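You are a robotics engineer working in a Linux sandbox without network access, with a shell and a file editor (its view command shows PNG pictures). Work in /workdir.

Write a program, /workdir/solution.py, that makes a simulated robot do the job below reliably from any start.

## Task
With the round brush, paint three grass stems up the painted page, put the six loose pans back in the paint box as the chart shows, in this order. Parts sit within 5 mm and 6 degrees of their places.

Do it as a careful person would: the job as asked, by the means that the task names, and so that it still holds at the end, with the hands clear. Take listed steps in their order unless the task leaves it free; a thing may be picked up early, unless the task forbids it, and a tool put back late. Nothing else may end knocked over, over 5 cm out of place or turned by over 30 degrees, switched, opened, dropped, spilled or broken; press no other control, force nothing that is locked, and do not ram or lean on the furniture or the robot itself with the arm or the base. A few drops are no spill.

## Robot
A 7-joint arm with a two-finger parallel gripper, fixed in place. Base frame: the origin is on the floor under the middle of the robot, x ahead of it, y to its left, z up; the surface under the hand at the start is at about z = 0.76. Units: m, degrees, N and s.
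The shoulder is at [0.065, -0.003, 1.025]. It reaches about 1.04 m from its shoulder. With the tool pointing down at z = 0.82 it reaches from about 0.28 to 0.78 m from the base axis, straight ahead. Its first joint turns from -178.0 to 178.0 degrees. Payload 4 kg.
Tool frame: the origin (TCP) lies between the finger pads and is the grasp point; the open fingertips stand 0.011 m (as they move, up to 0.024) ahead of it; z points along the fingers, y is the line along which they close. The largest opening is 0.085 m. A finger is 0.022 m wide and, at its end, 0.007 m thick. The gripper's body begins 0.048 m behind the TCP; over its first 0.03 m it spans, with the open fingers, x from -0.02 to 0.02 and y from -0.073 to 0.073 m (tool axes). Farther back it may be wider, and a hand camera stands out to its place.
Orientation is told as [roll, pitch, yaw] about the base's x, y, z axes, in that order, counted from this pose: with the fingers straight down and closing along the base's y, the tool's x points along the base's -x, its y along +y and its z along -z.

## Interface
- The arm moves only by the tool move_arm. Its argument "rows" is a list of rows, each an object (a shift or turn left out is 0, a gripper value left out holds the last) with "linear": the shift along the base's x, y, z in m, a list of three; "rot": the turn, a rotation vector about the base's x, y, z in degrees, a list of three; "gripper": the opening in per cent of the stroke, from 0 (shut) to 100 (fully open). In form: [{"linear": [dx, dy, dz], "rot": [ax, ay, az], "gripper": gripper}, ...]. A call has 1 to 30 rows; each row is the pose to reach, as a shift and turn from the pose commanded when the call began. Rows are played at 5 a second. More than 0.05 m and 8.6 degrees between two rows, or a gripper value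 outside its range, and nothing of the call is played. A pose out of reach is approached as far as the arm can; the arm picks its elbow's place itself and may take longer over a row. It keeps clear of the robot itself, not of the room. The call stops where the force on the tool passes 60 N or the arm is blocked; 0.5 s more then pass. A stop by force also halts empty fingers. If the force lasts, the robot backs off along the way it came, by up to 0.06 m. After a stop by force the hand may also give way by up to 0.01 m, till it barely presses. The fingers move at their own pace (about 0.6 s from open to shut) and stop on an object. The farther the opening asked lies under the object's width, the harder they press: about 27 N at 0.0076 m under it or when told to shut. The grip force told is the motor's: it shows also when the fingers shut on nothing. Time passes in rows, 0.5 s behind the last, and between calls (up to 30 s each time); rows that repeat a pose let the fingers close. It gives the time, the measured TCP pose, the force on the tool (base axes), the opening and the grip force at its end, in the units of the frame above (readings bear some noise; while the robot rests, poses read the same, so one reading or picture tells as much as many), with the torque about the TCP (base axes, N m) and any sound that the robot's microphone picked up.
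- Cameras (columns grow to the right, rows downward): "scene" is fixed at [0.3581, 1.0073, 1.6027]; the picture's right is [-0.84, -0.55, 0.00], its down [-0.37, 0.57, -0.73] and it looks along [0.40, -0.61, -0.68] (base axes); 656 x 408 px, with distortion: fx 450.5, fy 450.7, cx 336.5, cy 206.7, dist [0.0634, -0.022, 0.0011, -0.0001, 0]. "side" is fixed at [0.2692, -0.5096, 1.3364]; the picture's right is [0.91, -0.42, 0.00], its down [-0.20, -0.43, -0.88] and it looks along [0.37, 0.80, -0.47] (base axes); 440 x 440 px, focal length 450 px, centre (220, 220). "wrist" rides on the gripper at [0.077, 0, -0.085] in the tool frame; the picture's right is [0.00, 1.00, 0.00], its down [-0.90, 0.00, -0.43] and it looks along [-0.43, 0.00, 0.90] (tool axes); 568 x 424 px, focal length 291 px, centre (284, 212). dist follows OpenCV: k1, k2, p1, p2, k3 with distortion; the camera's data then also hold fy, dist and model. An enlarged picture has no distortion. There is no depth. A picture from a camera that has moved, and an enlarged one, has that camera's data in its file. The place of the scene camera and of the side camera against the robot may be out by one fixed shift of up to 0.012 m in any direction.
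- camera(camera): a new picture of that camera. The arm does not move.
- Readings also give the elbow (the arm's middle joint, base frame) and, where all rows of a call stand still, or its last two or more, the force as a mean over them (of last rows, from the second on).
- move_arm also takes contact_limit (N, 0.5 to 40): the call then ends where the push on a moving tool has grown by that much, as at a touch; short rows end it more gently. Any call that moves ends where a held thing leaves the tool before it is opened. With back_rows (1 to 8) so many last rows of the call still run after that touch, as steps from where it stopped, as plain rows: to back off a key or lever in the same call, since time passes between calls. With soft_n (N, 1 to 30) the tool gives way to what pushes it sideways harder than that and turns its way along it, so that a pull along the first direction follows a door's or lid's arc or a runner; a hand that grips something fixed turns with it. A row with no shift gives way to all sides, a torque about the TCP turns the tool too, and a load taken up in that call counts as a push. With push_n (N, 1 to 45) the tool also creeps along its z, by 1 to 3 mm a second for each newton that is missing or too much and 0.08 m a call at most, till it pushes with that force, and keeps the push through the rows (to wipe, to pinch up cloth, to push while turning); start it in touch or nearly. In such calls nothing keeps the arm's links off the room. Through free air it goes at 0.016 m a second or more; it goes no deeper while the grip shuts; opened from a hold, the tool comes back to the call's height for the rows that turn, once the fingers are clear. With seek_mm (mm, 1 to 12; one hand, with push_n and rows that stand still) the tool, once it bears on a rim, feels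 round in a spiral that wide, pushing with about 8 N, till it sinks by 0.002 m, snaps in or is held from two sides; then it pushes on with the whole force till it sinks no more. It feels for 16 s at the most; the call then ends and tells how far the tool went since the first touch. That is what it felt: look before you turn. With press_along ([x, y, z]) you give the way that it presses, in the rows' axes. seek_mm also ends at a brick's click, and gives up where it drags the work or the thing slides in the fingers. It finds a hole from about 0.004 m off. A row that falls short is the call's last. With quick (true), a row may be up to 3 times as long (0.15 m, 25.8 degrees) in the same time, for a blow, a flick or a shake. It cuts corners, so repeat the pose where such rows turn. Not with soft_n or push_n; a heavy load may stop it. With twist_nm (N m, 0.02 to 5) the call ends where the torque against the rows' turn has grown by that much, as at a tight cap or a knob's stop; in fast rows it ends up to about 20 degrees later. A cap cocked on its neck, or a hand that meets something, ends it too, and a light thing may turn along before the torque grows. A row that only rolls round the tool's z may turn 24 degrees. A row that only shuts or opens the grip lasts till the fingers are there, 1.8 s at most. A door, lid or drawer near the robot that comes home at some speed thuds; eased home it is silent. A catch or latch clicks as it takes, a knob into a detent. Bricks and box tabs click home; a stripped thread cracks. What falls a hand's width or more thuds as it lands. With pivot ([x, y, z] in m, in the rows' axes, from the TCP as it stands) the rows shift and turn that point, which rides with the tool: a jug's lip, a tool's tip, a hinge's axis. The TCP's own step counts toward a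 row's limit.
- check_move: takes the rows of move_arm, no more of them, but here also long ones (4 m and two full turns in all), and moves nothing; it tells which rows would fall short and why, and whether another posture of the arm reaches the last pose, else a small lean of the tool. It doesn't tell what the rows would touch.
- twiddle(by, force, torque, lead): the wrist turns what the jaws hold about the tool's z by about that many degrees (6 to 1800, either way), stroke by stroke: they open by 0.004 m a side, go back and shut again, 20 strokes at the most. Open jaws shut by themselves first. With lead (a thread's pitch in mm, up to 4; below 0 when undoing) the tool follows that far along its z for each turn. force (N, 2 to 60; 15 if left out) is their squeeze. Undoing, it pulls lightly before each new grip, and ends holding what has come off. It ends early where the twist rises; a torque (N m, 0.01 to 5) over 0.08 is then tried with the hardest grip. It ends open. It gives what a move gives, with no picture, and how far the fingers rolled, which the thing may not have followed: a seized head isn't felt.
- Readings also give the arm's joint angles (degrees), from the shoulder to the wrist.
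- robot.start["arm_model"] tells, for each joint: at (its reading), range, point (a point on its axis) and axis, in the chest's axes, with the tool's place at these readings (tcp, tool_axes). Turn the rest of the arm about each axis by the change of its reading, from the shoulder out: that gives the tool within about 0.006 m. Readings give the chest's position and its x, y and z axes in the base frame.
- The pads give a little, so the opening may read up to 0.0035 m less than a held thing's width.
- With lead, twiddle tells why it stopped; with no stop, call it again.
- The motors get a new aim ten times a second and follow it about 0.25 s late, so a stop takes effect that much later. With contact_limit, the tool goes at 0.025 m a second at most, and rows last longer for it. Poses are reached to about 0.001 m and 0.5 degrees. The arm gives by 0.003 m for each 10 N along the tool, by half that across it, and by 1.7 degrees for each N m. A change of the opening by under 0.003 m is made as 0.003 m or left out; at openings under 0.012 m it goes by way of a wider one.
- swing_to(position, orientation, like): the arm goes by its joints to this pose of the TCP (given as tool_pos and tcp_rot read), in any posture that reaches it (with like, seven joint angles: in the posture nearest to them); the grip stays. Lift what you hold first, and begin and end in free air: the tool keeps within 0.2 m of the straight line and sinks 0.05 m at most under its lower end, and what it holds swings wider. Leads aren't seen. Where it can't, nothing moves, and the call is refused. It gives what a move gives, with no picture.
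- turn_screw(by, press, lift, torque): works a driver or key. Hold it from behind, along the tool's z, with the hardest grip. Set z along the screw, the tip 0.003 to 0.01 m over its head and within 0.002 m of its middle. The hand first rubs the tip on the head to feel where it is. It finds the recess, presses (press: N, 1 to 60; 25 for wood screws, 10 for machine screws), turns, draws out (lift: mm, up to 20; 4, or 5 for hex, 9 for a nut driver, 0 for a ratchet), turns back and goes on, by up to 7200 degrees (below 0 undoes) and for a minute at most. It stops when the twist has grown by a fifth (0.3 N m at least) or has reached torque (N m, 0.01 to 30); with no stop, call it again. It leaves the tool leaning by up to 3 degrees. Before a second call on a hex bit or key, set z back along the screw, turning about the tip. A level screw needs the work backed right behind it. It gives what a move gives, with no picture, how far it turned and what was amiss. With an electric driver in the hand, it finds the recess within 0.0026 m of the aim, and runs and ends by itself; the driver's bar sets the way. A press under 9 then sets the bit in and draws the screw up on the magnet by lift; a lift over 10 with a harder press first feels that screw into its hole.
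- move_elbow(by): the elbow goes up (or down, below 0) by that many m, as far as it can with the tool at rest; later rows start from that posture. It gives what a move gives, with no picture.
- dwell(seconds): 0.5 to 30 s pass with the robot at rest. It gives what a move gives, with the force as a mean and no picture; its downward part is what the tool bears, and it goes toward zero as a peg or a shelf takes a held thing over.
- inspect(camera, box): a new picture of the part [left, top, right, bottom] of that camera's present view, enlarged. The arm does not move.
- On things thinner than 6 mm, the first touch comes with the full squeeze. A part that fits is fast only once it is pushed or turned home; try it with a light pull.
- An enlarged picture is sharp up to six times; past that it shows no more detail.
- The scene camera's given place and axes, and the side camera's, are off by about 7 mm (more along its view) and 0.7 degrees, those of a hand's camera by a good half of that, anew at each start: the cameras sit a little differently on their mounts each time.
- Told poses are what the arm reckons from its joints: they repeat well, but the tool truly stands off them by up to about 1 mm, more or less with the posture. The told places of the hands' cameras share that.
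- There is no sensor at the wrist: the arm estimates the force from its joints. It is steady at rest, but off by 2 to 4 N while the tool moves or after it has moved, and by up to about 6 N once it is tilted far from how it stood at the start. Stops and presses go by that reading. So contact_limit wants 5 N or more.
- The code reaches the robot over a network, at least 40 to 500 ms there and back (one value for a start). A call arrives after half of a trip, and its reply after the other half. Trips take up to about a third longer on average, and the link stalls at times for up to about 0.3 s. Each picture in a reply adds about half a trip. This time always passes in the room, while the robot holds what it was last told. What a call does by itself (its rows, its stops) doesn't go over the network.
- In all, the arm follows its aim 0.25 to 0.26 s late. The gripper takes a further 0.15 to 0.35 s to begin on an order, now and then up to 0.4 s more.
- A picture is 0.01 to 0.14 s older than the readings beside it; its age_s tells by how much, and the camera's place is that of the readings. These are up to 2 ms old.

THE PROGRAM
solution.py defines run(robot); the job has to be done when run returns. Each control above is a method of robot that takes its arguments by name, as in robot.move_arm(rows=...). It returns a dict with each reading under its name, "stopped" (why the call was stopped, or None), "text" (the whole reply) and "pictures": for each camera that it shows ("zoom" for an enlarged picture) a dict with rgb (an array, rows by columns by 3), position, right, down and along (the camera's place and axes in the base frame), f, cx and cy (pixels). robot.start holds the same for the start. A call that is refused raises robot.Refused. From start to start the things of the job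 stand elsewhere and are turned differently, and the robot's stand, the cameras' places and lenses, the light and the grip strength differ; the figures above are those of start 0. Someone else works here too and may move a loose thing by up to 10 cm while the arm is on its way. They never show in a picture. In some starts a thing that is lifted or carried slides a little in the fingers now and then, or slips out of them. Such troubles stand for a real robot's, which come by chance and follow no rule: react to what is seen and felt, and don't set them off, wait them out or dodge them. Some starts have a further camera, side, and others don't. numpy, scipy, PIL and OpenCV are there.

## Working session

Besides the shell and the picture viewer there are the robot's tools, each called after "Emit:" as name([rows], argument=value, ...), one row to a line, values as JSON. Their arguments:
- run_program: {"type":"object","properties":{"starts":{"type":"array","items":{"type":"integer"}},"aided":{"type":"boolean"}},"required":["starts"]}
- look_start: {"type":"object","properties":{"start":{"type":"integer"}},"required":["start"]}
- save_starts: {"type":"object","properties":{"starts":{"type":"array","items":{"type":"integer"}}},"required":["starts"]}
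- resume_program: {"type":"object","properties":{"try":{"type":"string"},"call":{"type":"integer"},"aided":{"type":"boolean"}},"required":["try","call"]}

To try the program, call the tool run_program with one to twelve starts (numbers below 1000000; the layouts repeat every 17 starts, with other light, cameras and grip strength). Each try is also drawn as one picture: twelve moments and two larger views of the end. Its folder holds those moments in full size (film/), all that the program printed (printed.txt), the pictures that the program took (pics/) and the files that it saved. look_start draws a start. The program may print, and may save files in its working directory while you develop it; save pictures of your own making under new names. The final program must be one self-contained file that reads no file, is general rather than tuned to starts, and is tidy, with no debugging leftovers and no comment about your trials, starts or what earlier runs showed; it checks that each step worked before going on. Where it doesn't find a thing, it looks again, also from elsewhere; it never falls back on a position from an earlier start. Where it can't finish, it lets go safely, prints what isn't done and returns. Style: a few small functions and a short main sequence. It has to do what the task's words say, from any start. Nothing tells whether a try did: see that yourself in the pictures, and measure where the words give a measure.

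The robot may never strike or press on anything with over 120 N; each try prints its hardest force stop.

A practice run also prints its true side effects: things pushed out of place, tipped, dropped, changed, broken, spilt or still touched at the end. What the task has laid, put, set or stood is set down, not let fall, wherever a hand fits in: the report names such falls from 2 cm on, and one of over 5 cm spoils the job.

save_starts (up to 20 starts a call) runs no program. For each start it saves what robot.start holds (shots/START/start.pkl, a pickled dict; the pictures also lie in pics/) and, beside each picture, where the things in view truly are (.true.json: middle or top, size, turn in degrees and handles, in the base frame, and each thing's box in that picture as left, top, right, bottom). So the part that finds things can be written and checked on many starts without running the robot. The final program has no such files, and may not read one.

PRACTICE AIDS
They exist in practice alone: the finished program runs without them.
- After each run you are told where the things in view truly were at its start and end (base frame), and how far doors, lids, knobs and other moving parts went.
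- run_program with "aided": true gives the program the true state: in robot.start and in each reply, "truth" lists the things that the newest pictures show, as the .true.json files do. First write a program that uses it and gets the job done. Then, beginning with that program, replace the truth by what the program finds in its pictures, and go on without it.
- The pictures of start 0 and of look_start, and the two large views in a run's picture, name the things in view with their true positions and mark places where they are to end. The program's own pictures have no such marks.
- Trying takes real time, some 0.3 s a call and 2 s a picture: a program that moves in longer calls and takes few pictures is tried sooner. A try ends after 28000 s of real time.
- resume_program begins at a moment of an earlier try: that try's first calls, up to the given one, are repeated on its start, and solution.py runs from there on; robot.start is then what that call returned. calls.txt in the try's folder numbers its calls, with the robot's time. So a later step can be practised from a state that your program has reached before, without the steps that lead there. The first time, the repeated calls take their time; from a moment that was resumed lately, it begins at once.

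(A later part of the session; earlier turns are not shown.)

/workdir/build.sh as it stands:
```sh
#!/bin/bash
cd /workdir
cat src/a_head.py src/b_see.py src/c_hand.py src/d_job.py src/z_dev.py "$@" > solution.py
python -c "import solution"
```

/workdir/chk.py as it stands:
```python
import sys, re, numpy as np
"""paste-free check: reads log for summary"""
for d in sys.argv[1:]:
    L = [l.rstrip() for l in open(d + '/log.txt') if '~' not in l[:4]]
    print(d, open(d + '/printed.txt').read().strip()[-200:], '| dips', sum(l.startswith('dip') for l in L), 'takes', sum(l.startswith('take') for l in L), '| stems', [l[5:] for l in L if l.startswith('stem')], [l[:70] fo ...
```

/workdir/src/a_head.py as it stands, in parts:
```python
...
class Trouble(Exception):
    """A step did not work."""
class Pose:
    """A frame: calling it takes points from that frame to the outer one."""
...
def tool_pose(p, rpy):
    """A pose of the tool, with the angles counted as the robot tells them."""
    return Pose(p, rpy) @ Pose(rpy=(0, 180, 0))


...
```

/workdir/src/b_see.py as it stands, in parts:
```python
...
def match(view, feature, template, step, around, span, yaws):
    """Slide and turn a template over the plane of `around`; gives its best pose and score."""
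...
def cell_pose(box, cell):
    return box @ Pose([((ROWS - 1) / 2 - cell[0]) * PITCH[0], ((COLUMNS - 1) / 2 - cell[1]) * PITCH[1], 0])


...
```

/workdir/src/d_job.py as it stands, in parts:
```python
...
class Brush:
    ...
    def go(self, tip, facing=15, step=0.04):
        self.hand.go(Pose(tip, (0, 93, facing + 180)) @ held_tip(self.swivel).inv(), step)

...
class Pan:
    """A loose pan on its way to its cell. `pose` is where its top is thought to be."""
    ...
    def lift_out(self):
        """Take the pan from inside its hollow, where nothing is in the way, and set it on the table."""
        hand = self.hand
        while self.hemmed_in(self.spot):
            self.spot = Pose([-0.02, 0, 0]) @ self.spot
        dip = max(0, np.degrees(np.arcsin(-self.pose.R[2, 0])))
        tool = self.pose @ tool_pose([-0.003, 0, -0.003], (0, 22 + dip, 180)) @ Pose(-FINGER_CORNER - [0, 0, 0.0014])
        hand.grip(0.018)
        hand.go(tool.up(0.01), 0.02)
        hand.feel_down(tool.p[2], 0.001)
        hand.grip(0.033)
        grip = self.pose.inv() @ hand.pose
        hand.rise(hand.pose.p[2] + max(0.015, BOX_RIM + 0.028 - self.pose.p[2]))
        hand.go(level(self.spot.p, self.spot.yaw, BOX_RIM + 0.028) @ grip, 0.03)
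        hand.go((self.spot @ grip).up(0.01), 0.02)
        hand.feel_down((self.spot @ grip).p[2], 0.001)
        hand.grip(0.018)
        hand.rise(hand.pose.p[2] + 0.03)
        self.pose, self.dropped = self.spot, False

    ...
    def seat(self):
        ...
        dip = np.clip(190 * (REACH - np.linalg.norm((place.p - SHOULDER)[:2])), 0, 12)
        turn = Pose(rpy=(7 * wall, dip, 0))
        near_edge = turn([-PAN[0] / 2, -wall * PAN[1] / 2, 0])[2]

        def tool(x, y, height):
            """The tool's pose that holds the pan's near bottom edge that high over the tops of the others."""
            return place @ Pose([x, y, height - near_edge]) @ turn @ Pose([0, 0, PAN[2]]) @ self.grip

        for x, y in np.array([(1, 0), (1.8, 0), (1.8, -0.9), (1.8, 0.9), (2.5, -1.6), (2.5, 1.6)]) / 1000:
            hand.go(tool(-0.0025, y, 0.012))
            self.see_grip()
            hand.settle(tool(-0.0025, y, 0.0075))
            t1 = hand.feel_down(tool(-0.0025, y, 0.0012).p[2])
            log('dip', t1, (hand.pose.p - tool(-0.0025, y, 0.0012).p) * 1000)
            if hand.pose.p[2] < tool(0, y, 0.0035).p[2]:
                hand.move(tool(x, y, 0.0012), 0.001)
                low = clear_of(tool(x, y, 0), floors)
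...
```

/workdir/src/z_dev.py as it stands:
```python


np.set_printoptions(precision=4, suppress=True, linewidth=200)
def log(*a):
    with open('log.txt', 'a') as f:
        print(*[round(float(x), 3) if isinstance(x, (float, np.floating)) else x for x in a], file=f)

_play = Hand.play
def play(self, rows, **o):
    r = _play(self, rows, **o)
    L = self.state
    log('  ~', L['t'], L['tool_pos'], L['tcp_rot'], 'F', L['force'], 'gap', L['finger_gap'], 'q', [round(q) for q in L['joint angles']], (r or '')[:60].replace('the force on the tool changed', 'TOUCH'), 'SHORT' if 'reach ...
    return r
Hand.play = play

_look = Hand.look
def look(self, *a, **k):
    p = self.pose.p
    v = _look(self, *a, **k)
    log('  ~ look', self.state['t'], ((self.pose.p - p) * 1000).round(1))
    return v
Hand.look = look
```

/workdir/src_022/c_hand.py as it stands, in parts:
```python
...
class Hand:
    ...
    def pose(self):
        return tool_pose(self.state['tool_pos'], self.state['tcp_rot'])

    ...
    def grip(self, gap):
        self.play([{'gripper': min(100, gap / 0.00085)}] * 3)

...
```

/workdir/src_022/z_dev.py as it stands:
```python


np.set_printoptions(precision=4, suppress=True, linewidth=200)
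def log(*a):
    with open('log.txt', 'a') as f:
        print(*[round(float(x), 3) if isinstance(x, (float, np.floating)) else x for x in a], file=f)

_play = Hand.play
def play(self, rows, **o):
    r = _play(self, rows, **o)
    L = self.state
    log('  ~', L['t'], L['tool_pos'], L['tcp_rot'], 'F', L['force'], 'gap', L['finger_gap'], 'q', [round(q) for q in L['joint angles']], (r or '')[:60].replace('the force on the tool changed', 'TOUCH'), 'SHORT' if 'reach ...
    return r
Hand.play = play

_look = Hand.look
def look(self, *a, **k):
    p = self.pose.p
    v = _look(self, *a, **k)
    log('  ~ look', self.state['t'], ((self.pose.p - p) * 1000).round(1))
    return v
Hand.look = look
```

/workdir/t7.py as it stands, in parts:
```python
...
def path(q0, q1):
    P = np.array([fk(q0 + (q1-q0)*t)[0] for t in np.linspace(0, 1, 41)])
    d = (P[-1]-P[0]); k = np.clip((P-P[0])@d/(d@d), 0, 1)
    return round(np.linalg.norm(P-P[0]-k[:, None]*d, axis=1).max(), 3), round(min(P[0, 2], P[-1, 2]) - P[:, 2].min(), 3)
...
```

```bash
cd /workdir && python chk.py runs/024_*; awk '/^cell 6 1/{f=1} /^cell 2 2/{f=0} f' runs/024_start2/log.txt | grep -v '~ look' | cut -c1-190 | head -60
```

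```text
runs/024_start11 Done. | dips 8 takes 7 | stems [] []
runs/024_start14 Done. | dips 9 takes 6 | stems [] []
runs/024_start2 Not done: the pan of row 7, column 2 is not in | dips 6 takes 7 | stems [] ['TROUBLE stopped in row 1: the held thing left the tool; the commanded ', 'TROUBLE a pan slipped in the fingers']
runs/024_start5 Done. | dips 10 takes 6 | stems [] []
cell 6 1
  ~ 87.1 [0.4738, 0.052, 0.8306] [0.3, 21.9, -90.2] F [2.7, -0.7, 1.3] gap 0.056 q [-48, 54, -64, 109, 36, 45, 60]   
  ~ 88.5 [0.4738, 0.0524, 0.8305] [0.1, 21.8, -90.3] F [3.0, -1.0, 1.5] gap 0.056 q [-47, 54, -64, 109, 36, 45, 60]   
pan [0.473  0.0529 0.77  ] 88.662 0.0 0.964 2.395
  ~ 89.9 [0.4727, 0.0526, 0.7972] [-0.1, 21.9, -91.3] F [1.4, 1.0, 1.4] gap 0.056 q [-46, 56, -60, 111, 39, 40, 58]   
  ~ 91.4 [0.473, 0.0525, 0.7911] [0.0, 21.8, -91.2] F [1.3, 1.9, 1.7] gap 0.056 q [-45, 56, -59, 111, 40, 39, 58]   
take [ 0.8027 -0.034  -0.5026]
  ~ 93.2 [0.473, 0.0524, 0.7912] [0.0, 21.8, -91.2] F [1.2, 1.6, 1.9] gap 0.043 q [-45, 56, -59, 111, 40, 39, 58]   
  ~ 94.4 [0.473, 0.0521, 0.8173] [0.0, 21.8, -91.3] F [1.6, -1.2, 0.5] gap 0.043 q [-47, 55, -63, 110, 39, 43, 58]   
  ~ 97.5 [0.5095, 0.2624, 0.817] [0.1, 22.3, 174.8] F [0.9, -0.7, 2.2] gap 0.041 q [55, 38, 22, 109, 5, 19, -48]   
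     0 1 [27.2  0.2] -5.4 1.0
     0 -1 [-27.4   1.2] -5.0 1.0
     1 1 [-0.4 46.4] -5.2 1.0
     1 -1 [ -0.3 -44.6] -5.0 1.0
  ~ 98.8 [0.5174, 0.2627, 0.8156] [-0.1, 20.4, 174.9] F [0.3, -0.3, 1.5] gap 0.036 q [51, 38, 19, 107, 4, 21, -46] stopped in row 1: the held thing left the tool; the commande  
TROUBLE stopped in row 1: the held thing left the tool; the commanded pose is now the measured one
  ~ 99.9 [0.5172, 0.2618, 0.8355] [-0.2, 20.4, 174.8] F [2.4, -0.2, -1.0] gap 0.036 q [51, 36, 20, 106, 5, 24, -46]   
  ~ 100.8 [0.5174, 0.262, 0.8401] [-0.2, 20.4, 174.8] F [1.6, -0.2, -1.2] gap 0.036 q [51, 36, 20, 106, 5, 25, -46]   
  ~ 101.7 [0.5133, 0.2624, 0.84] [0.0, 21.8, 174.9] F [1.0, -1.2, 0.8] gap 0.036 q [54, 35, 22, 107, 6, 23, -47]   
  ~ 103.4 [0.5131, 0.2626, 0.84] [0.0, 21.9, 174.9] F [1.5, -1.1, 1.1] gap 0.057 q [54, 35, 22, 107, 6, 23, -47]   
pan [0.5183 0.263  0.7881] 6.555 39.534 0.485 4.963
  ~ 105.2 [0.4599, 0.2676, 0.9054] [0.1, 10.4, 174.6] F [2.2, -0.7, 0.5] gap 0.057 q [49, 27, 15, 101, 0, 45, -41]   
  ~ 108.2 [0.5135, 0.2691, 0.8314] [-0.1, 21.7, -179.7] F [1.3, 0.4, 1.4] gap 0.057 q [51, 36, 18, 108, 6, 20, -42]   
  ~ 109.5 [0.5135, 0.2692, 0.8316] [-0.2, 21.7, -179.8] F [1.1, 0.5, 1.4] gap 0.057 q [51, 36, 18, 108, 6, 20, -43]   
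pan [0.5145 0.2696 0.7703] 0.128 1.604 0.964 6.637
  ~ 111.9 [0.5135, 0.2692, 0.8316] [-0.2, 21.7, -179.8] F [0.9, 0.5, 1.4] gap 0.018 q [51, 36, 18, 108, 6, 20, -43]   
  ~ 113.0 [0.5127, 0.2687, 0.803] [-1.4, 22.0, 179.8] F [2.0, 0.6, 3.1] gap 0.018 q [50, 39, 18, 110, 5, 14, -43]   
  ~ 115.8 [0.5121, 0.2688, 0.7981] [-1.3, 22.0, 179.8] F [2.4, 0.3, 3.5] gap 0.018 q [50, 39, 18, 110, 5, 13, -43] stopped in row 10: TOUCH by as much   
  ~ 117.5 [0.5121, 0.2688, 0.7981] [-1.3, 22.0, 179.8] F [3.3, 0.2, 2.2] gap 0.033 q [50, 39, 18, 110, 5, 13, -43]   
  ~ 118.6 [0.5125, 0.2687, 0.8343] [-1.4, 21.9, 179.8] F [1.9, 0.1, 0.7] gap 0.033 q [50, 35, 18, 109, 6, 19, -42]   
  ~ 121.8 [0.4733, 0.0502, 0.8352] [0.2, 22.7, -91.2] F [2.9, 1.1, 1.3] gap 0.033 q [-48, 52, -63, 109, 33, 43, 63]   
  ~ 122.9 [0.4729, 0.0511, 0.8073] [0.5, 22.3, -91.1] F [1.6, 0.5, 1.5] gap 0.033 q [-46, 54, -59, 111, 35, 39, 62]   
  ~ 125.6 [0.4727, 0.0508, 0.798] [0.5, 22.3, -91.1] F [1.8, 0.1, 3.1] gap 0.033 q [-45, 54, -58, 111, 36, 38, 61]   
  ~ 127.3 [0.4727, 0.0507, 0.798] [0.5, 22.3, -91.1] F [2.0, 0.0, 3.0] gap 0.018 q [-45, 54, -58, 111, 36, 38, 61]   
  ~ 128.4 [0.4732, 0.0502, 0.8283] [0.5, 22.2, -91.1] F [1.8, -0.4, -1.3] gap 0.018 q [-47, 52, -61, 110, 33, 42, 62]   
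  ~ 129.3 [0.4726, 0.0519, 0.8302] [0.1, 22.0, -91.3] F [2.2, -0.4, -1.1] gap 0.018 q [-47, 52, -61, 110, 33, 42, 62]   
  ~ 131.2 [0.4727, 0.0521, 0.8304] [0.0, 22.0, -91.3] F [2.4, -0.7, -1.1] gap 0.057 q [-47, 52, -61, 110, 33, 43, 62]   
pan [0.4727 0.0537 0.77  ] 88.7 0.0 0.0 181.988
  ~ 134.9 [0.4186, 0.0582, 0.906] [0.1, 10.4, 175.0] F [1.5, -0.3, -0.4] gap 0.057 q [-11, 14, -26, 123, 17, 36, -33]   
  ~ 137.3 [0.4556, 0.0524, 0.9783] [-0.4, -0.2, 179.8] F [0.7, -0.6, 0.5] gap 0.057 q [-15, 19, -29, 99, 10, 64, -17]   
  ~ 139.9 [0.5128, 0.2699, 0.8306] [0.3, 21.8, 179.9] F [2.6, -1.2, -0.3] gap 0.057 q [34, 36, -7, 107, 43, 27, -76]   
  ~ 141.3 [0.5121, 0.2697, 0.8306] [0.3, 21.9, -180.0] F [2.2, -0.9, 0.1] gap 0.057 q [34, 36, -7, 108, 43, 26, -76]   
pan [0.5143 0.2694 0.7701] 0.176 0.99 0.964 6.963
  ~ 143.5 [0.5121, 0.2697, 0.8305] [0.3, 21.9, -180.0] F [2.1, -1.1, 0.2] gap 0.018 q [34, 36, -7, 108, 43, 26, -76]   
  ~ 144.6 [0.5135, 0.2692, 0.803] [-0.9, 22.1, 179.6] F [0.8, -0.6, 1.8] gap 0.018 q [35, 38, -4, 109, 48, 21, -82]   
  ~ 147.2 [0.5129, 0.2699, 0.798] [-0.9, 22.1, 179.6] F [0.2, -1.3, 3.3] gap 0.018 q [36, 39, -3, 109, 49, 20, -83] stopped in row 10: TOUCH by as much   
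  ~ 149.0 [0.5132, 0.2691, 0.798] [-0.9, 22.1, 179.6] F [0.7, -0.4, 2.2] gap 0.033 q [36, 39, -3, 109, 49, 20, -83]   
  ~ 150.2 [0.5133, 0.2692, 0.835] [-0.9, 22.1, 179.6] F [2.0, -0.7, 0.3] gap 0.033 q [32, 35, -8, 108, 44, 26, -77]   
  ~ 153.4 [0.4721, 0.0513, 0.8357] [0.0, 22.6, -91.4] F [2.8, -0.4, 1.3] gap 0.033 q [-52, 62, -76, 109, 48, 52, 48]   
  ~ 154.5 [0.4736, 0.0524, 0.8073] [0.1, 22.1, -91.4] F [1.4, 1.1, 2.2] gap 0.033 q [-50, 64, -73, 110, 53, 50, 46]   
  ~ 157.2 [0.4735, 0.0522, 0.7974] [0.1, 22.1, -91.4] F [1.6, -0.1, 1.2] gap 0.032 q [-50, 65, -72, 111, 54, 48, 46]   
  ~ 158.9 [0.4736, 0.0522, 0.7974] [0.1, 22.1, -91.4] F [1.9, 0.0, 1.5] gap 0.018 q [-50, 65, -72, 111, 54, 48, 46]   
  ~ 160.0 [0.4734, 0.0517, 0.8276] [0.2, 22.0, -91.4] F [2.2, 0.1, 0.2] gap 0.018 q [-51, 62, -75, 110, 50, 52, 47]   
  ~ 160.9 [0.4732, 0.052, 0.8298] [0.1, 22.1, -91.4] F [1.8, 0.1, 0.0] gap 0.018 q [-51, 62, -75, 110, 50, 52, 47]   
  ~ 162.6 [0.4732, 0.052, 0.8298] [0.1, 22.1, -91.4] F [1.9, 0.0, 0.2] gap 0.056 q [-51, 62, -75, 110, 50, 52, 47]   
pan [0.4731 0.0544 0.77  ] 88.35 0.0 0.0 84.182
  ~ 166.1 [0.4185, 0.058, 0.9067] [-0.1, 10.2, 174.5] F [0.6, -0.2, 0.7] gap 0.056 q [-28, 19, -49, 122, 30, 39, -46]   
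  ~ 168.8 [0.4551, 0.0525, 0.9789] [-0.4, -0.2, -179.6] F [1.0, 0.3, 1.1] gap 0.057 q [-32, 26, -56, 99, 22, 68, -30]   
  ~ 172.2 [0.5135, 0.2693, 0.8298] [0.3, 21.9, -179.7] F [2.5, -0.4, 0.7] gap 0.057 q [20, 39, -27, 107, 61, 36, -90]   
  ~ 174.3 [0.5135, 0.2694, 0.8298] [0.3, 21.9, -179.7] F [2.3, -0.4, 0.6] gap 0.057 q [20, 39, -27, 107, 61, 36, -90]   
```

```bash
cd /workdir && awk '/^cell 2 2/{f=1} f' runs/024_start2/log.txt | grep -v '~' | cut -c1-150 | head -70; grep -E '^(dip|in |cell)' runs/024_start{5,14,11}/log.txt | cut -d: -f2 | cut -c1-90
```

```text
cell 2 2
pan [0.4566 0.4144 0.77  ] 66.789 0.0 1.0 1.393
take [ 0.3242  0.1618 -0.0488]
     0 1 [28.1 -0.8] -4.9 1.0
     1 1 [ 1.7 43.4] -5.1 1.0
     1 -1 [  1.2 -46. ] -5.2 1.0
held [ 0.74  2.23 -7.79] [  0.1 -17.7   6. ] 0.214
TROUBLE a pan slipped in the fingers
pan [0.6756 0.2011 0.7783] -4.145 14.618 1.0 3.954
pan [0.4567 0.4145 0.77  ] 67.185 0.0 1.0 2.299
take [ 0.6265 -0.2486  0.0733]
     0 1 [27.9 -0.9] -4.9 1.0
     1 1 [ 1.5 43.2] -5.1 1.0
     1 -1 [  1.1 -46.1] -5.1 1.0
held [-0.93 -0.47 -3.56] [-0.1  4.8  0.1] 1.0
dip False [ 0.3868 -0.1031 -0.8231]
held [-1.33  0.21 -3.23] [-0.1 -2.5  0.1] 1.0
in False [-0.1985 -0.7837  0.2824] [-0.5949 -0.0703  0.5493] 7.308
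held [-0.8  -0.54 -2.77] [-0.1 -2.8  0.1] 1.0
dip False [-0.2663 -0.2196  0.2046]
held [-0.95 -0.34 -2.77] [-0.1 -2.6  0.1] 0.964
in False [ 0.4516 -0.4272  0.5609] [ 0.1214 -0.1539  0.6548] 0.386
pan [0.6815 0.1999 0.7731] -5.136 1.289 1.0 2.218
cell 3 2
pan [0.4517 0.1927 0.77  ] 72.082 0.0 1.0 6.678
take [-0.0287  0.5178  0.24  ]
     0 1 [29.1 -1.3] -5.1 1.0
     0 -1 [-26.2  -0.8] -5.0 0.96
     1 1 [ 1.8 45.6] -5.1 0.93
     1 -1 [  1.  -45.1] -5.1 1.0
held [-0.72  0.07 -1.37] [-0.   1.1 -0.1] 0.929
dip False [-0.3974  0.2602  0.0228]
held [-0.65  0.1  -1.17] [-0.   1.7 -0.2] 0.929
in False [ 0.1172 -0.0204 -0.0195] [0.1547 0.0604 0.2085] 0.737
pan [0.6542 0.2038 0.7727] -5.811 0.581 1.0 9.884
cell 1 0
pan [0.4801 0.1331 0.7703] 93.707 1.064 0.893 7.751
pan [0.4605 0.1324 0.77  ] 93.771 0.0 0.857 7.8
take [0.1548 0.7648 0.422 ]
     0 1 [27.9 -0.8] -4.8 0.96
     1 -1 [  1.6 -46.1] -5.1 0.93
held [-1.28 -0.06 -1.15] [-0.   1.3 -0.1] 0.821
dip False [-0.3312 -0.2893  0.1387]
held [-1.38 -0.41 -1.01] [-0.   1.2 -0.1] 0.821
in False [-0.0166 -0.1699 -0.127 ] [-0.0499 -0.5318  0.0341] 0.162
pan [0.7153 0.2875 0.7727] -6.194 0.528 0.929 7.7
cell 2 0
pan [0.4592 0.3273 0.77  ] 111.744 0.0 1.0 5.375
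take [-0.4995  0.6339  0.3733]
     0 1 [27.6 -0.9] -6.2 0.96
     0 -1 [-25.9   1.6] -5.0 1.0
     1 -1 [  2.2 -45.5] -5.0 1.0
held [-0.84 -0.33  0.14] [-0.2  1.2 -0.1] 1.0
dip False [ 0.0928 -0.4707  1.2935]
held [-1.37 -0.38 -1.12] [-0.2  0.9 -0.2] 1.0
in False [ 0.7074 -0.0514  1.967 ] [-0.2223  0.1413  0.7941] 0.287
pan [0.6887 0.2917 0.7727] -6.708 0.569 1.0 3.996
cell 5 1
dip False [-0.2253  0.2708 -0.2744]
in False [-0.0107  0.1898  0.3728] [-0.2493  1.2807  0.4966] 0.283
cell 6 1
dip False [ 0.375   0.1268 -0.6032]
in False [0.2896 0.4458 3.1643] [-0.7811  1.0446  3.2916] 0.148
dip False [-0.9723  0.4724 -0.2395]
in False [-0.1544  0.5643  0.5647] [-0.1508  0.6709  0.5018] 0.258
cell 2 2
dip False [ 0.5198 -0.031  -0.8549]
in False [ 0.4343 -0.2119  0.2342] [ 0.1079 -0.3457 -0.0252] 0.405
cell 3 2
dip False [-0.1936  0.0384 -0.5161]
in True [-0.079  -0.3426  0.3591] [-0.162   0.0997  0.4647] 5.015
dip False [-0.1672  0.0263 -0.3016]
in False [0.5507 0.5182 0.3126] [0.4852 0.4261 0.1716] 0.275
cell 1 0
dip False [-0.5164 -0.0228  0.8016]
in False [ 0.2982 -0.0038  0.6882] [-0.1345  0.4797  0.1557] 0.555
cell 2 0
dip False [ 0.3312  0.3573 -0.733 ]
in False [0.5458 0.2763 2.8608] [0.4143 1.2842 3.7825] 0.136
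dip False [-0.0719  0.1473 -0.5297]
in False [0.246  1.0392 3.5365] [-0.8327  1.1969  3.3055] 0.265
dip False [ 0.0742 -0.3266  0.5963]
in False [0.4921 0.1653 0.15  ] [ 0.304  -0.1983  0.1308] 0.449
cell 5 1
dip False [-0.0884 -0.4337  0.1937]
in False [0.8273 0.5974 0.7085] [-0.064   0.9322  0.8048] 0.593
cell 6 1
dip False [ 0.0621 -0.5906  0.9639]
in False [-0.2222  0.3404  0.4169] [-1.2255  0.618   0.8261] 0.317
cell 2 2
dip False [-0.2396 -0.3842 -0.4466]
in False [-0.1239  0.2468  0.91  ] [-0.1     0.702   1.1535] 0.425
cell 3 2
dip False [ 0.3271 -0.3651  0.7112]
in False [0.6428 0.7659 3.1945] [-0.1209  1.0516  3.2316] 0.361
dip False [ 0.2411  0.3505 -0.0788]
in False [ 0.1604 -0.0427  1.1866] [-0.1286  0.4716  0.9941] 0.182
cell 1 0
dip False [-0.3194  0.4635 -0.297 ]
in False [ 0.1963 -0.1055  2.2256] [-0.5781  1.0076  1.8948] 0.107
cell 2 0
dip False [-0.3979 -0.1992 -0.0296]
in False [0.3178 0.3319 2.8333] [-0.2685  0.7139  2.6414] 0.4
dip False [-0.7085  0.0345 -0.0982]
in False [0.3107 0.5413 2.2214] [0.0603 0.743  2.2858] 0.268
dip False [-0.0062 -0.2276 -0.4857]
in False [0.5131 0.0792 1.0274] [0.0869 0.4708 1.2574] 0.189
cell 5 1
dip False [0.1412 0.4758 0.4261]
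in False [0.1579 0.1171 0.1306] [0.0492 0.1523 0.107 ] 0.533
cell 6 1
dip False [-0.4372 -0.2282  0.0204]
in False [-0.0205  0.9131  0.0493] [-0.5171  1.366  -0.1965] 0.293
cell 2 2
dip False [-0.2109 -0.2618  0.4319]
in False [ 0.3058 -0.9204  0.3004] [ 0.239  -0.8444  0.728 ] 0.359
cell 3 2
dip False [0.5679 0.2458 0.3264]
in False [0.7846 0.1871 2.5156] [0.2741 0.4749 3.1289] 0.202
dip False [ 0.5671 -0.2918 -0.2864]
in False [ 0.4876 -0.3725  0.8341] [ 0.3376 -0.641   0.231 ] 0.171
cell 1 0
dip False [ 0.0395 -0.3787  0.2708]
in False [0.4561 0.3626 0.4118] [0.1711 0.3751 0.8005] 0.248
cell 2 0
dip False [ 0.5225 -0.2785  0.3629]
in False [-0.3608 -0.5372  2.0927] [-0.6774  0.0045  1.2171] 0.306
dip False [-0.0675  0.2725  0.1059]
in False [0.0492 0.1138 0.7993] [0.1615 0.4721 0.9908] 0.628
```

```bash
cd /workdir && python - <<'E'
d = open('src/d_job.py').read()
d = d.replace("tool_pose([-0.003, 0, -0.003], (0, 22 + dip, 180))", "tool_pose([-0.009 + dip / 6000, 0, -0.003], (0, 22 + dip, 180))")
d = d.replace("[(1, 0), (1.8, 0), (1.8, -0.9), (1.8, 0.9), (2.5, -1.6), (2.5, 1.6)]", "[(1.6, 0), (2.2, 0), (2.2, -0.9), (2.2, 0.9), (2.7, -1.6), (2.7, 1.6)]")
open('src/d_job.py','w').write(d)
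E
cat > dev_drop.py <<'E'

def paint_stems(hand, desk):
    return []

_seat = Pan.seat
dropped = set()
def seat(self):
    hand, desk, cell = self.hand, self.desk, self.cell
    if cell in dropped:
        return _seat(self)
    dropped.add(cell)
    rng = np.random.default_rng(int(abs(hand.pose.p[0] * 1e4) + len(dropped)))
    place = cell_pose(desk.box, cell)
    x = rng.choice([-0.003, rng.uniform(-0.03, 0), rng.uniform(-0.065, -0.015), rng.uniform(-0.1, -0.03)])
    y = 0 if x > -0.065 else rng.uniform(-0.02, 0.02)
    hand.go(place @ Pose([-0.065, 0, 0.023]) @ self.grip, 0.03)
    hand.go(place @ Pose([x, y, 0.023], (0, 12 * (x > -0.02) * rng.random(), 0 if x > -0.065 else rng.uniform(-25, 25))) @ self.grip, 0.03, 0.03)
    hand.grip(0.06)
    log('DROP', round(x, 3), round(y, 3))
    raise Trouble('dropped')
Pan.seat = seat
E
./build.sh dev_drop.py
```

```text
(no output)
```

Emit:
run_program(starts=[11,2,14], aided=true)

```text
start 11: the program ran to its end; ended at 473 s after 328 calls; force stops 0; side effects: none; picture: runs/025_start11/film.png
truly, at the start (base frame, m): round brush middle [0.615, 0.497, 0.775], turned 92.0 degrees; painted page middle [0.753, 0.507, 0.769], turned to -0.0 degrees (shut 0.0, open 180.0); orange paint pan middle [0.565, 0.136, 0.765], turned 10.0 degrees; scarlet paint pan middle [0.558, 0.336, 0.765], turned 6.0 degrees; olive green paint pan middle [0.559, 0.259, 0.765], turned 18.0 degrees; lemon yellow paint pan middle [0.551, 0.056, 0.765], turned 15.0 degrees; sky blue paint pan middle [0.552, 0.419, 0.765], turned 4.0 degrees; mint green paint pan middle [0.568, 0.195, 0.765], turned 0.0 degrees; postcard block middle [0.665, -0.045, 0.764], turned -94.0 degrees; white paint pan middle [0.64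, 0.172, 0.768], turned -95.0 degrees; blue grey paint pan middle [0.667, 0.167, 0.768], turned -95.0 degrees; mop brush middle [0.738, 0.048, 0.765], turned 1.0 degrees; flat wash brush middle [0.73, 0.075, 0.766], turned -2.0 degrees; raw umber paint pan middle [0.694, 0.165, 0.768], turned -95.0 degrees; forest green paint pan middle [0.644, 0.216, 0.768], turned -95.0 degrees; burnt sienna paint pan middle [0.721, 0.162, 0.768], turned -95.0 degrees
truly, at the end (base frame, m): round brush middle [0.615, 0.497, 0.775], turned 92.0 degrees; painted page middle [0.753, 0.507, 0.769], turned to -0.0 degrees (shut 0.0, open 180.0); orange paint pan middle [0.818, 0.289, 0.768], turned -96.0 degrees; scarlet paint pan middle [0.791, 0.292, 0.768], turned -95.0 degrees; olive green paint pan middle [0.706, 0.257, 0.768], turned -94.0 degrees; lemon yellow paint pan middle [0.678, 0.259, 0.768], turned -95.0 degrees; sky blue paint pan middle [0.784, 0.204, 0.768], turned -95.0 degrees; mint green paint pan middle [0.756, 0.207, 0.768], turned -96.0 degrees; red paint pan middle [0.762, 0.298, 0.768], turned -95.0 degrees; grass green paint pan middle [0.787, 0.248, 0.768], turned -95.0 degrees; lime green paint pan middle [0.759, 0.253, 0.768], turned -94.0 degrees; vermilion paint pan middle [0.734, 0.301, 0.768], turned -95.0 degrees; sap green paint pan middle [0.814, 0.245, 0.768], turned -95.0 degrees; gamboge yellow paint pan middle [0.845, 0.288, 0.768], turned -96.0 degrees; moss green paint pan middle [0.733, 0.255, 0.768], turned -94.0 degrees; deep green paint pan middle [0.841, 0.244, 0.768], turned -95.0 degrees
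truly, parts that move: painted page turns from 0 (shut) to 180 (open) degrees: -0 at the start, -0 to -0 on the way, -0 at the end
Done.

start 2: the program ran to its end; ended at 593 s after 371 calls; force stops 0; side effects: none; picture: runs/025_start2/film.png
truly, at the start (base frame, m): round brush middle [0.521, 0.507, 0.775], turned 85.0 degrees; painted page middle [0.659, 0.5, 0.769], turned to -0.0 degrees (shut 0.0, open 180.0); orange paint pan middle [0.481, 0.132, 0.765], turned 3.0 degrees; scarlet paint pan middle [0.46, 0.327, 0.765], turned 22.0 degrees; olive green paint pan middle [0.459, 0.258, 0.765], turned 15.0 degrees; lemon yellow paint pan middle [0.474, 0.053, 0.765], turned -2.0 degrees; sky blue paint pan middle [0.457, 0.414, 0.765], turned -23.0 degrees; mint green paint pan middle [0.452, 0.193, 0.765], turned -18.0 degrees; white paint pan middle [0.54, 0.172, 0.768], turned -95.0 degrees; forest green paint pan middle [0.544, 0.216, 0.768], turned -95.0 degrees; blue grey paint pan middle [0.567, 0.167, 0.768], turned -95.0 degrees; ochre yellow paint pan middle [0.548, 0.261, 0.768], turned -95.0 degrees; pine green paint pan middle [0.571, 0.212, 0.768], turned -95.0 degrees; raw umber paint pan middle [0.594, 0.165, 0.768], turned -95.0 degrees; black paint pan middle [0.598, 0.209, 0.768], turned -95.0 degrees; crimson paint pan middle [0.552, 0.305, 0.768], turned -95.0 degrees
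truly, at the end (base frame, m): round brush middle [0.521, 0.507, 0.775], turned 85.0 degrees; painted page middle [0.659, 0.5, 0.769], turned to -0.0 degrees (shut 0.0, open 180.0); orange paint pan middle [0.717, 0.288, 0.768], turned -96.0 degrees; scarlet paint pan middle [0.689, 0.293, 0.768], turned -97.0 degrees; olive green paint pan middle [0.604, 0.255, 0.768], turned -95.0 degrees; lemon yellow paint pan middle [0.495, 0.26, 0.765], turned -93.0 degrees; sky blue paint pan middle [0.683, 0.201, 0.768], turned -95.0 degrees; mint green paint pan middle [0.655, 0.205, 0.768], turned -95.0 degrees; red paint pan middle [0.661, 0.296, 0.768], turned -95.0 degrees; grass green paint pan middle [0.685, 0.247, 0.768], turned -96.0 degrees; lime green paint pan middle [0.659, 0.251, 0.768], turned -95.0 degrees; vermilion paint pan middle [0.634, 0.299, 0.768], turned -95.0 degrees; sap green paint pan middle [0.712, 0.243, 0.768], turned -96.0 degrees; gamboge yellow paint pan middle [0.745, 0.286, 0.768], turned -95.0 degrees; moss green paint pan middle [0.632, 0.253, 0.768], turned -96.0 degrees; deep green paint pan middle [0.739, 0.241, 0.768], turned -95.0 degrees
truly, parts that move: painted page turns from 0 (shut) to 180 (open) degrees: -0 at the start, -0 to -0 on the way, -0 at the end
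Not done: the pan of row 7, column 2 is not in

start 14: the program ran to its end; ended at 485 s after 327 calls; force stops 0; side effects: none; picture: runs/025_start14/film.png
truly, at the start (base frame, m): round brush middle [0.566, 0.549, 0.775], turned 88.0 degrees; painted page middle [0.705, 0.549, 0.769], turned to -0.0 degrees (shut 0.0, open 180.0); orange paint pan middle [0.526, 0.171, 0.765], turned 13.0 degrees; scarlet paint pan middle [0.495, 0.41, 0.765], turned 13.0 degrees; olive green paint pan middle [0.514, 0.302, 0.765], turned -2.0 degrees; lemon yellow paint pan middle [0.509, 0.101, 0.765], turned -20.0 degrees; sky blue paint pan middle [0.519, 0.46, 0.765], turned -6.0 degrees; mint green paint pan middle [0.523, 0.247, 0.765], turned -11.0 degrees; postcard block middle [0.615, 0.005, 0.764], turned -94.0 degrees; mop brush middle [0.688, 0.098, 0.765], turned 1.0 degrees; flat wash brush middle [0.68, 0.125, 0.766], turned -2.0 degrees; white paint pan middle [0.59, 0.222, 0.768], turned -95.0 degrees; blue grey paint pan middle [0.617, 0.217, 0.768], turned -95.0 degrees; raw umber paint pan middle [0.644, 0.215, 0.768], turned -95.0 degrees; burnt sienna paint pan middle [0.671, 0.212, 0.768], turned -95.0 degrees; forest green paint pan middle [0.594, 0.266, 0.768], turned -95.0 degrees
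truly, at the end (base frame, m): round brush middle [0.566, 0.549, 0.775], turned 88.0 degrees; painted page middle [0.705, 0.549, 0.769], turned to -0.0 degrees (shut 0.0, open 180.0); orange paint pan middle [0.769, 0.337, 0.768], turned -95.0 degrees; scarlet paint pan middle [0.741, 0.341, 0.768], turned -96.0 degrees; olive green paint pan middle [0.656, 0.305, 0.768], turned -95.0 degrees; lemon yellow paint pan middle [0.626, 0.306, 0.768], turned -95.0 degrees; sky blue paint pan middle [0.733, 0.251, 0.768], turned -95.0 degrees; mint green paint pan middle [0.705, 0.254, 0.768], turned -95.0 degrees; red paint pan middle [0.712, 0.346, 0.768], turned -95.0 degrees; grass green paint pan middle [0.738, 0.295, 0.768], turned -96.0 degrees; lime green paint pan middle [0.71, 0.302, 0.768], turned -95.0 degrees; vermilion paint pan middle [0.685, 0.349, 0.768], turned -96.0 degrees; sap green paint pan middle [0.765, 0.292, 0.768], turned -96.0 degrees; gamboge yellow paint pan middle [0.796, 0.336, 0.768], turned -95.0 degrees; moss green paint pan middle [0.683, 0.303, 0.768], turned -95.0 degrees; deep green paint pan middle [0.792, 0.291, 0.768], turned -95.0 degrees
truly, parts that move: painted page turns from 0 (shut) to 180 (open) degrees: -0 at the start, -0 to -0 on the way, -0 at the end
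Done.
```

```bash
cd /workdir && python chk.py runs/025_* | cut -c1-600; awk '/^cell 6 1/{f=1} /^cell 2 2/{f=0} f' runs/025_start2/log.txt | grep -v '~' | cut -c1-100 | head -40;  awk '/^cell 6 1/{f=1} /^cell 2 2/{f=0} f' runs/025_start2/log.txt | grep -v '~ look' | cut -c1-170 | sed -n '8,40p'
```

```text
runs/025_start11 Done. | dips 7 takes 12 | stems [] ['DROP -0.031 0', 'TROUBLE dropped', 'DROP -0.063 0', 'TROUBLE dropped', 'DROP -0.02 0', 'TROUBLE dropped', 'DROP -0.044 0', 'TROUBLE dropped', 'DROP -0.055 0', 'TROUBLE dropped', 'DROP -0.017 0', 'TROUBLE dropped']
runs/025_start14 Done. | dips 9 takes 11 | stems [] ['DROP -0.054 0', 'TROUBLE dropped', 'DROP -0.003 0', 'TROUBLE dropped', 'DROP -0.034 0', 'TROUBLE dropped', 'DROP -0.056 0', 'TROUBLE dropped', 'DROP -0.052 0', 'TROUBLE dropped', 'DROP -0.03 0', 'TROUBLE dropped']
runs/025_start2 Not done: the pan of row 7, column 2 is not in | dips 6 takes 12 | stems [] ['DROP -0.072 -0.016', 'TROUBLE dropped', 'TROUBLE stopped in row 1: the held thing left the tool; the commanded ', 'DROP -0.048 0', 'TROUBLE dropped', 'DROP -0.003 0', 'TROUBLE dropped', 'DROP -0.049 0', 'TROUBLE dropped', 'DROP -0.05 0', 'TROUBLE dropped', 'DROP -0.06 0', 'TROUBLE dropped']
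cell 6 1
pan [0.4727 0.053  0.77  ] 88.517 0.0 0.964 1.932
take [0.0347 0.8273 0.0499]
DROP -0.048 0
TROUBLE dropped
pan [0.5235 0.2587 0.7833] -7.62 17.651 0.099 26.635
  ~ 220.7 [0.4734, 0.0519, 0.7904] [0.2, 21.9, -91.4] F [0.9, -0.7, 2.2] gap 0.043 q [-51, 74, -81, 111, 65, 58, 37]   
  ~ 221.8 [0.4742, 0.0516, 0.8168] [0.2, 21.9, -91.4] F [2.0, -0.6, -0.4] gap 0.043 q [-52, 72, -84, 110, 61, 60, 38]   
  ~ 224.9 [0.508, 0.2625, 0.8161] [0.1, 22.1, 174.7] F [1.8, -0.2, 1.8] gap 0.043 q [43, 37, 6, 109, 33, 22, -74]   
  ~ 225.8 [0.5258, 0.2599, 0.8161] [-0.1, 21.5, 174.8] F [0.6, 0.6, 1.0] gap 0.043 q [39, 38, 3, 106, 32, 24, -71]   
  ~ 227.5 [0.5259, 0.26, 0.8165] [-0.1, 21.5, 174.8] F [0.9, 0.3, 1.0] gap 0.061 q [39, 38, 3, 106, 32, 24, -71]   
DROP -0.048 0
TROUBLE dropped
  ~ 228.6 [0.5264, 0.2608, 0.8365] [-0.2, 21.6, 174.8] F [1.2, -0.6, 1.3] gap 0.061 q [38, 36, 2, 105, 31, 26, -69]   
  ~ 229.5 [0.526, 0.2605, 0.8402] [-0.1, 21.5, 174.8] F [1.6, -0.1, 0.9] gap 0.061 q [38, 35, 1, 105, 31, 27, -68]   
  ~ 230.5 [0.5231, 0.2611, 0.8391] [0.1, 22.1, 174.9] F [3.4, 0.5, 1.3] gap 0.061 q [40, 35, 2, 106, 32, 26, -70]   
  ~ 232.0 [0.5235, 0.2611, 0.8396] [0.0, 22.2, 174.4] F [1.9, 0.7, 1.6] gap 0.057 q [40, 35, 3, 106, 32, 26, -70]   
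pan [0.5235 0.2587 0.7833] -7.62 17.651 0.099 26.635
  ~ 234.0 [0.4689, 0.2658, 0.906] [0.1, 10.0, 174.9] F [1.1, 0.2, -0.3] gap 0.057 q [30, 28, -11, 99, 17, 48, -55]   
  ~ 238.8 [0.4559, 0.054, 0.9779] [0.1, -0.2, 179.8] F [0.4, 0.4, 1.1] gap 0.057 q [-2, 17, -13, 100, 4, 64, -12]   
  ~ 241.4 [0.4187, 0.0568, 0.9063] [-0.4, 10.1, 174.7] F [2.2, 0.7, 1.6] gap 0.057 q [2, 13, -11, 123, 9, 35, -24]   
  ~ 245.3 [0.4012, 0.3714, 1.0606] [0.5, 0.0, 180.0] F [0.3, -2.8, 0.9] gap 0.057 q [37, 29, -19, 67, 9, 86, -54]   
  ~ 248.1 [0.3787, 0.1302, 1.06] [-0.1, 0.2, -180.0] F [0.9, 1.2, 0.8] gap 0.057 q [10, 6, -13, 98, 1, 76, -23]   
  ~ 250.7 [0.4606, 0.2971, 0.906] [0.0, 9.8, 174.8] F [0.1, -0.5, 1.7] gap 0.057 q [32, 30, -13, 96, 18, 50, -60]   
  ~ 254.1 [0.452, 0.1946, 0.9065] [-0.1, 9.9, 174.7] F [2.0, 0.4, 2.0] gap 0.057 q [20, 22, -13, 109, 16, 43, -49]   
  ~ 258.0 [0.6299, 0.2795, 0.9055] [0.1, 9.7, 174.8] F [0.7, -0.7, 1.6] gap 0.057 q [23, 46, -12, 66, 16, 62, -42]   
  ~ 263.0 [0.6207, 0.1795, 0.9064] [0.1, 10.5, 174.4] F [1.4, 1.1, 2.4] gap 0.057 q [13, 39, -13, 79, 16, 54, -36]   
```

```bash
cd /workdir && grep -n -E ' (23[2-9])\.[0-9]' runs/025_start2/calls.txt | head; python - <<'E'
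import cv2, glob, numpy as np, re
t={}
for l in open('/workdir/runs/025_start2/calls.txt'):
    m=re.match(r'\s*(\d+)\D+?(\d+\.\d)',l)
    if m: t[int(m[1])]=float(m[2])
fs = sorted(glob.glob('runs/025_start2/pics/*_[zw]*.png'))
print(open('/workdir/runs/025_start2/calls.txt').read()[:300])
for f in fs: print(f[-13:-4], end=' ')
E
```

```text
134:134 232.0 s move_arm
135:135 232.4 s inspect
136:136 234.0 s move_arm
137:137 234.2 s inspect
138:138 238.8 s move_arm
139:139 239.0 s camera
1 1.3 s move_arm
2 10.6 s swing_to
3 11.5 s move_arm
4 11.7 s camera
5 14.2 s move_arm
6 14.4 s inspect
7 16.1 s move_arm
8 16.4 s inspect
9 18.9 s move_arm
10 19.1 s inspect
11 32.3 s move_arm
12 32.5 s camera
13 34.9 s move_arm
14 35.1 s camera
15 42.0 s move_arm
16 42.2 s camera
17 45.7 s move_ar
000_wrist 005_wrist /007_zoom /010_zoom /012_zoom 015_wrist 017_wrist 020_wrist 024_wrist /028_zoom /041_zoom /044_zoom 046_wrist /048_zoom /052_zoom /069_zoom /077_zoom /083_zoom /099_zoom /102_zoom 104_wrist /106_zoom /109_zoom /125_zoom /131_zoom /134_zoom /139_zoom /145_zoom /148_zoom /162_zoom /164_zoom 166_wrist /169_zoom 171_wrist 173_wrist /175_zoom /178_zoom /180_zoom /182_zoom /186_zoom /199_zoom /213_zoom /220_zoom /222_zoom /227_zoom /233_zoom /236_zoom /249_zoom /263_zoom /269_zoom /271_zoom /278_zoom /281_zoom /289_zoom /295_zoom /298_zoom /312_zoom /323_zoom /325_zoom /329_zoom /342_zoom /349_zoom /351_zoom /356_zoom /361_zoom /365_zoom /377_zoom /391_zoom /397_zoom /399_zoom /409_zoom /414_zoom 
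```

```bash
cd /workdir && python - <<'E'
import cv2, glob, numpy as np
P='runs/025_start2/pics/'
ims=[cv2.resize(cv2.imread(P+f+'.png'),(568,424)) for f in ('162_zoom','164_zoom','166_wrist','175_zoom')]
cv2.imwrite('m.png', np.vstack([np.hstack(ims[:2]),np.hstack(ims[2:])]))
E
```

```text
(no output)
```

View /workdir/m.png

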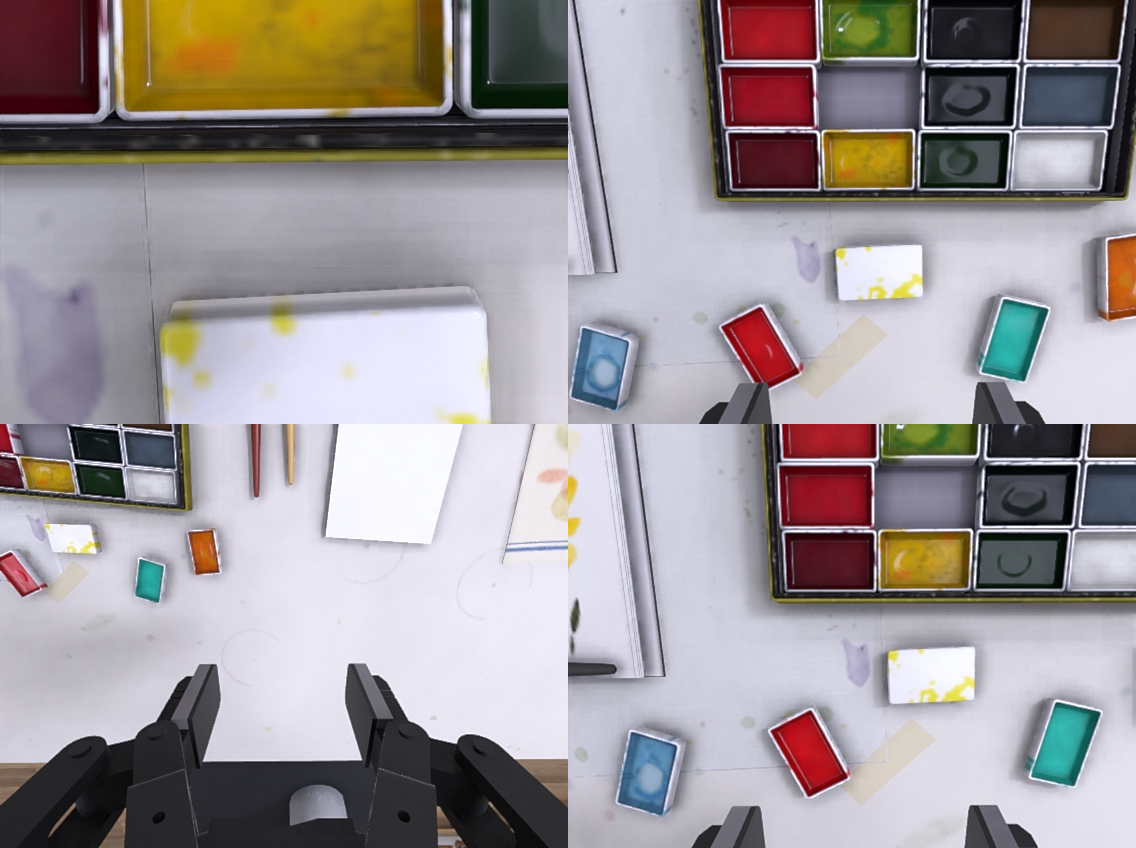

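```bash
cd /workdir && python - <<'E'
import glob,re,os
for d in sorted(glob.glob('runs/0[12]*')):
    f=d+'/log.txt' if os.path.exists(d+'/log.txt') else d+'/printed.txt'
    if not os.path.exists(f): continue
    L=open(f).read().split('\n')
    t=[round(float(l.split()[1])*1000) for l in L if l.startswith('touch ') and len(l.split())==2]
    sw=[round(float(l.split()[1])) for l in L if l.startswith('swivel ')]
    z=[]
    for l in L:
        if l.startswith('cell'): z.append('|')
        if l.startswith('held'):
            n=re.findall(r'-?\d+\.\d*',l); z.append(str(round(-float(n[2]))))
        if 'left the tool' in l and '~' in l[:4]: z.append('X')
    if t or z: print(d[5:], 'T',*t, 'S',*sw, 'Z', ''.join(z))
E
```

```text
014_start0 T 0 0 0 0 -1 0 S 0 3 6 Z |2|
016_start0 T -1 -1 -2 -2 -2 -2 S 1 2 6 8 7 Z X|0011|11|-1000100000
016_start1 T 0 0 0 0 -1 0 S 2 3 5 6 6 Z |22|11|1221221221
016_start10 T -1 -1 -1 -1 -1 -1 S 2 1 2 2 3 Z |11|-10|11|11|00|10
016_start11 T -4 -4 -4 -4 -4 -4 S -2 1 1 4 4 Z |11|2111|11|21|22|11
016_start2 T -2 -9 S 6 -14 Z 
016_start3 T -4 -4 -4 -4 -5 -4 S -2 0 4 8 7 Z |10|11|11|11|11|11
016_start4 T -2 -1 0 2 3 3 S 0 4 6 7 7 Z |-10|10|2222221221
016_start5 T -3 -3 -3 -3 -3 -2 S 0 4 6 8 8 Z |12|1111111111
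016_start6 T -1 0 -1 0 -1 -1 S 1 2 3 4 4 Z |11|23|1111111111
016_start8 T 0 0 0 0 0 0 S 2 3 4 4 4 Z |11|01|0111101101
016_start9 T -2 -1 -2 -2 -3 -3 S 1 2 5 5 4 Z |11|11|1111111211
017_start1 T -1 S 2 30 Z 
018_start1 T -1 -1 -1 -1 -1 -1 -1 -1 -1 -1 S 1 2 1 1 2 1 1 3 2 3 3 3 3 4 3 Z 
019_start12 T 14 24 -3 -3 -3 -3 -4 -3 S -1 -2 -1 -1 2 2 3 2 6 5 Z |01|11|00|11|11|111111
019_start13 T -2 -1 -2 -1 -2 -1 S 0 0 1 0 2 1 2 1 Z |11|0000000911|11|0000100000000000111111111111111111111010110111111111111111111111|11|12
019_start14 T -9 -9 -9 -9 -9 -9 S -3 -2 -1 -1 0 0 2 2 Z |01|01110011111101111011010011100101-200000100000000011111111111111110111111111111111|01|11|01|01
019_start15 T -1 0 0 -1 0 0 S 0 0 0 0 1 0 2 1 Z |12|0111|01|11|11|11
019_start16 T -2 -1 -2 -1 -2 -1 S 1 1 1 1 2 1 4 4 Z |01|11|11|01|11|11111121111111211211112111111111111111111111111111111111101111111111111211121111
019_start17 T -3 -3 0 1 2 4 S 4 5 5 4 6 6 8 8 Z |44|54|11|11|X
020_start13 T S Z |10|11|11|20|11|0111
020_start14 T S Z |11|11|11|01|12|1001
020_start16 T S Z |21|11|2000|22||11
021_start11 T S Z |21||11|01||
021_start14 T S Z ||||||000010000001110110010010000-110101111122112111100111111
021_start16 T S Z ||||||212221222222111101112312112111111121011122121111111111
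022_start11 T S Z ||X||-1||
022_start14 T S Z ||222222||000001|-2000-10|
022_start2 T S Z ||||X|222212|010000
022_start5 T S Z |||||X|211111-11111
024_start11 T S Z |00|00|10|1001|10|-1011
024_start14 T S Z |11|21|00|1111|01|000000
024_start2 T S Z |21|X|8X4333|11|11|01
024_start5 T S Z |11|1111|01|1101|44|212222
025_start11 T S Z |00|01|00|00|00|0000
025_start14 T S Z |21||00|1212|21|11111211
025_start2 T S Z |X22||01|4343|11|12
```

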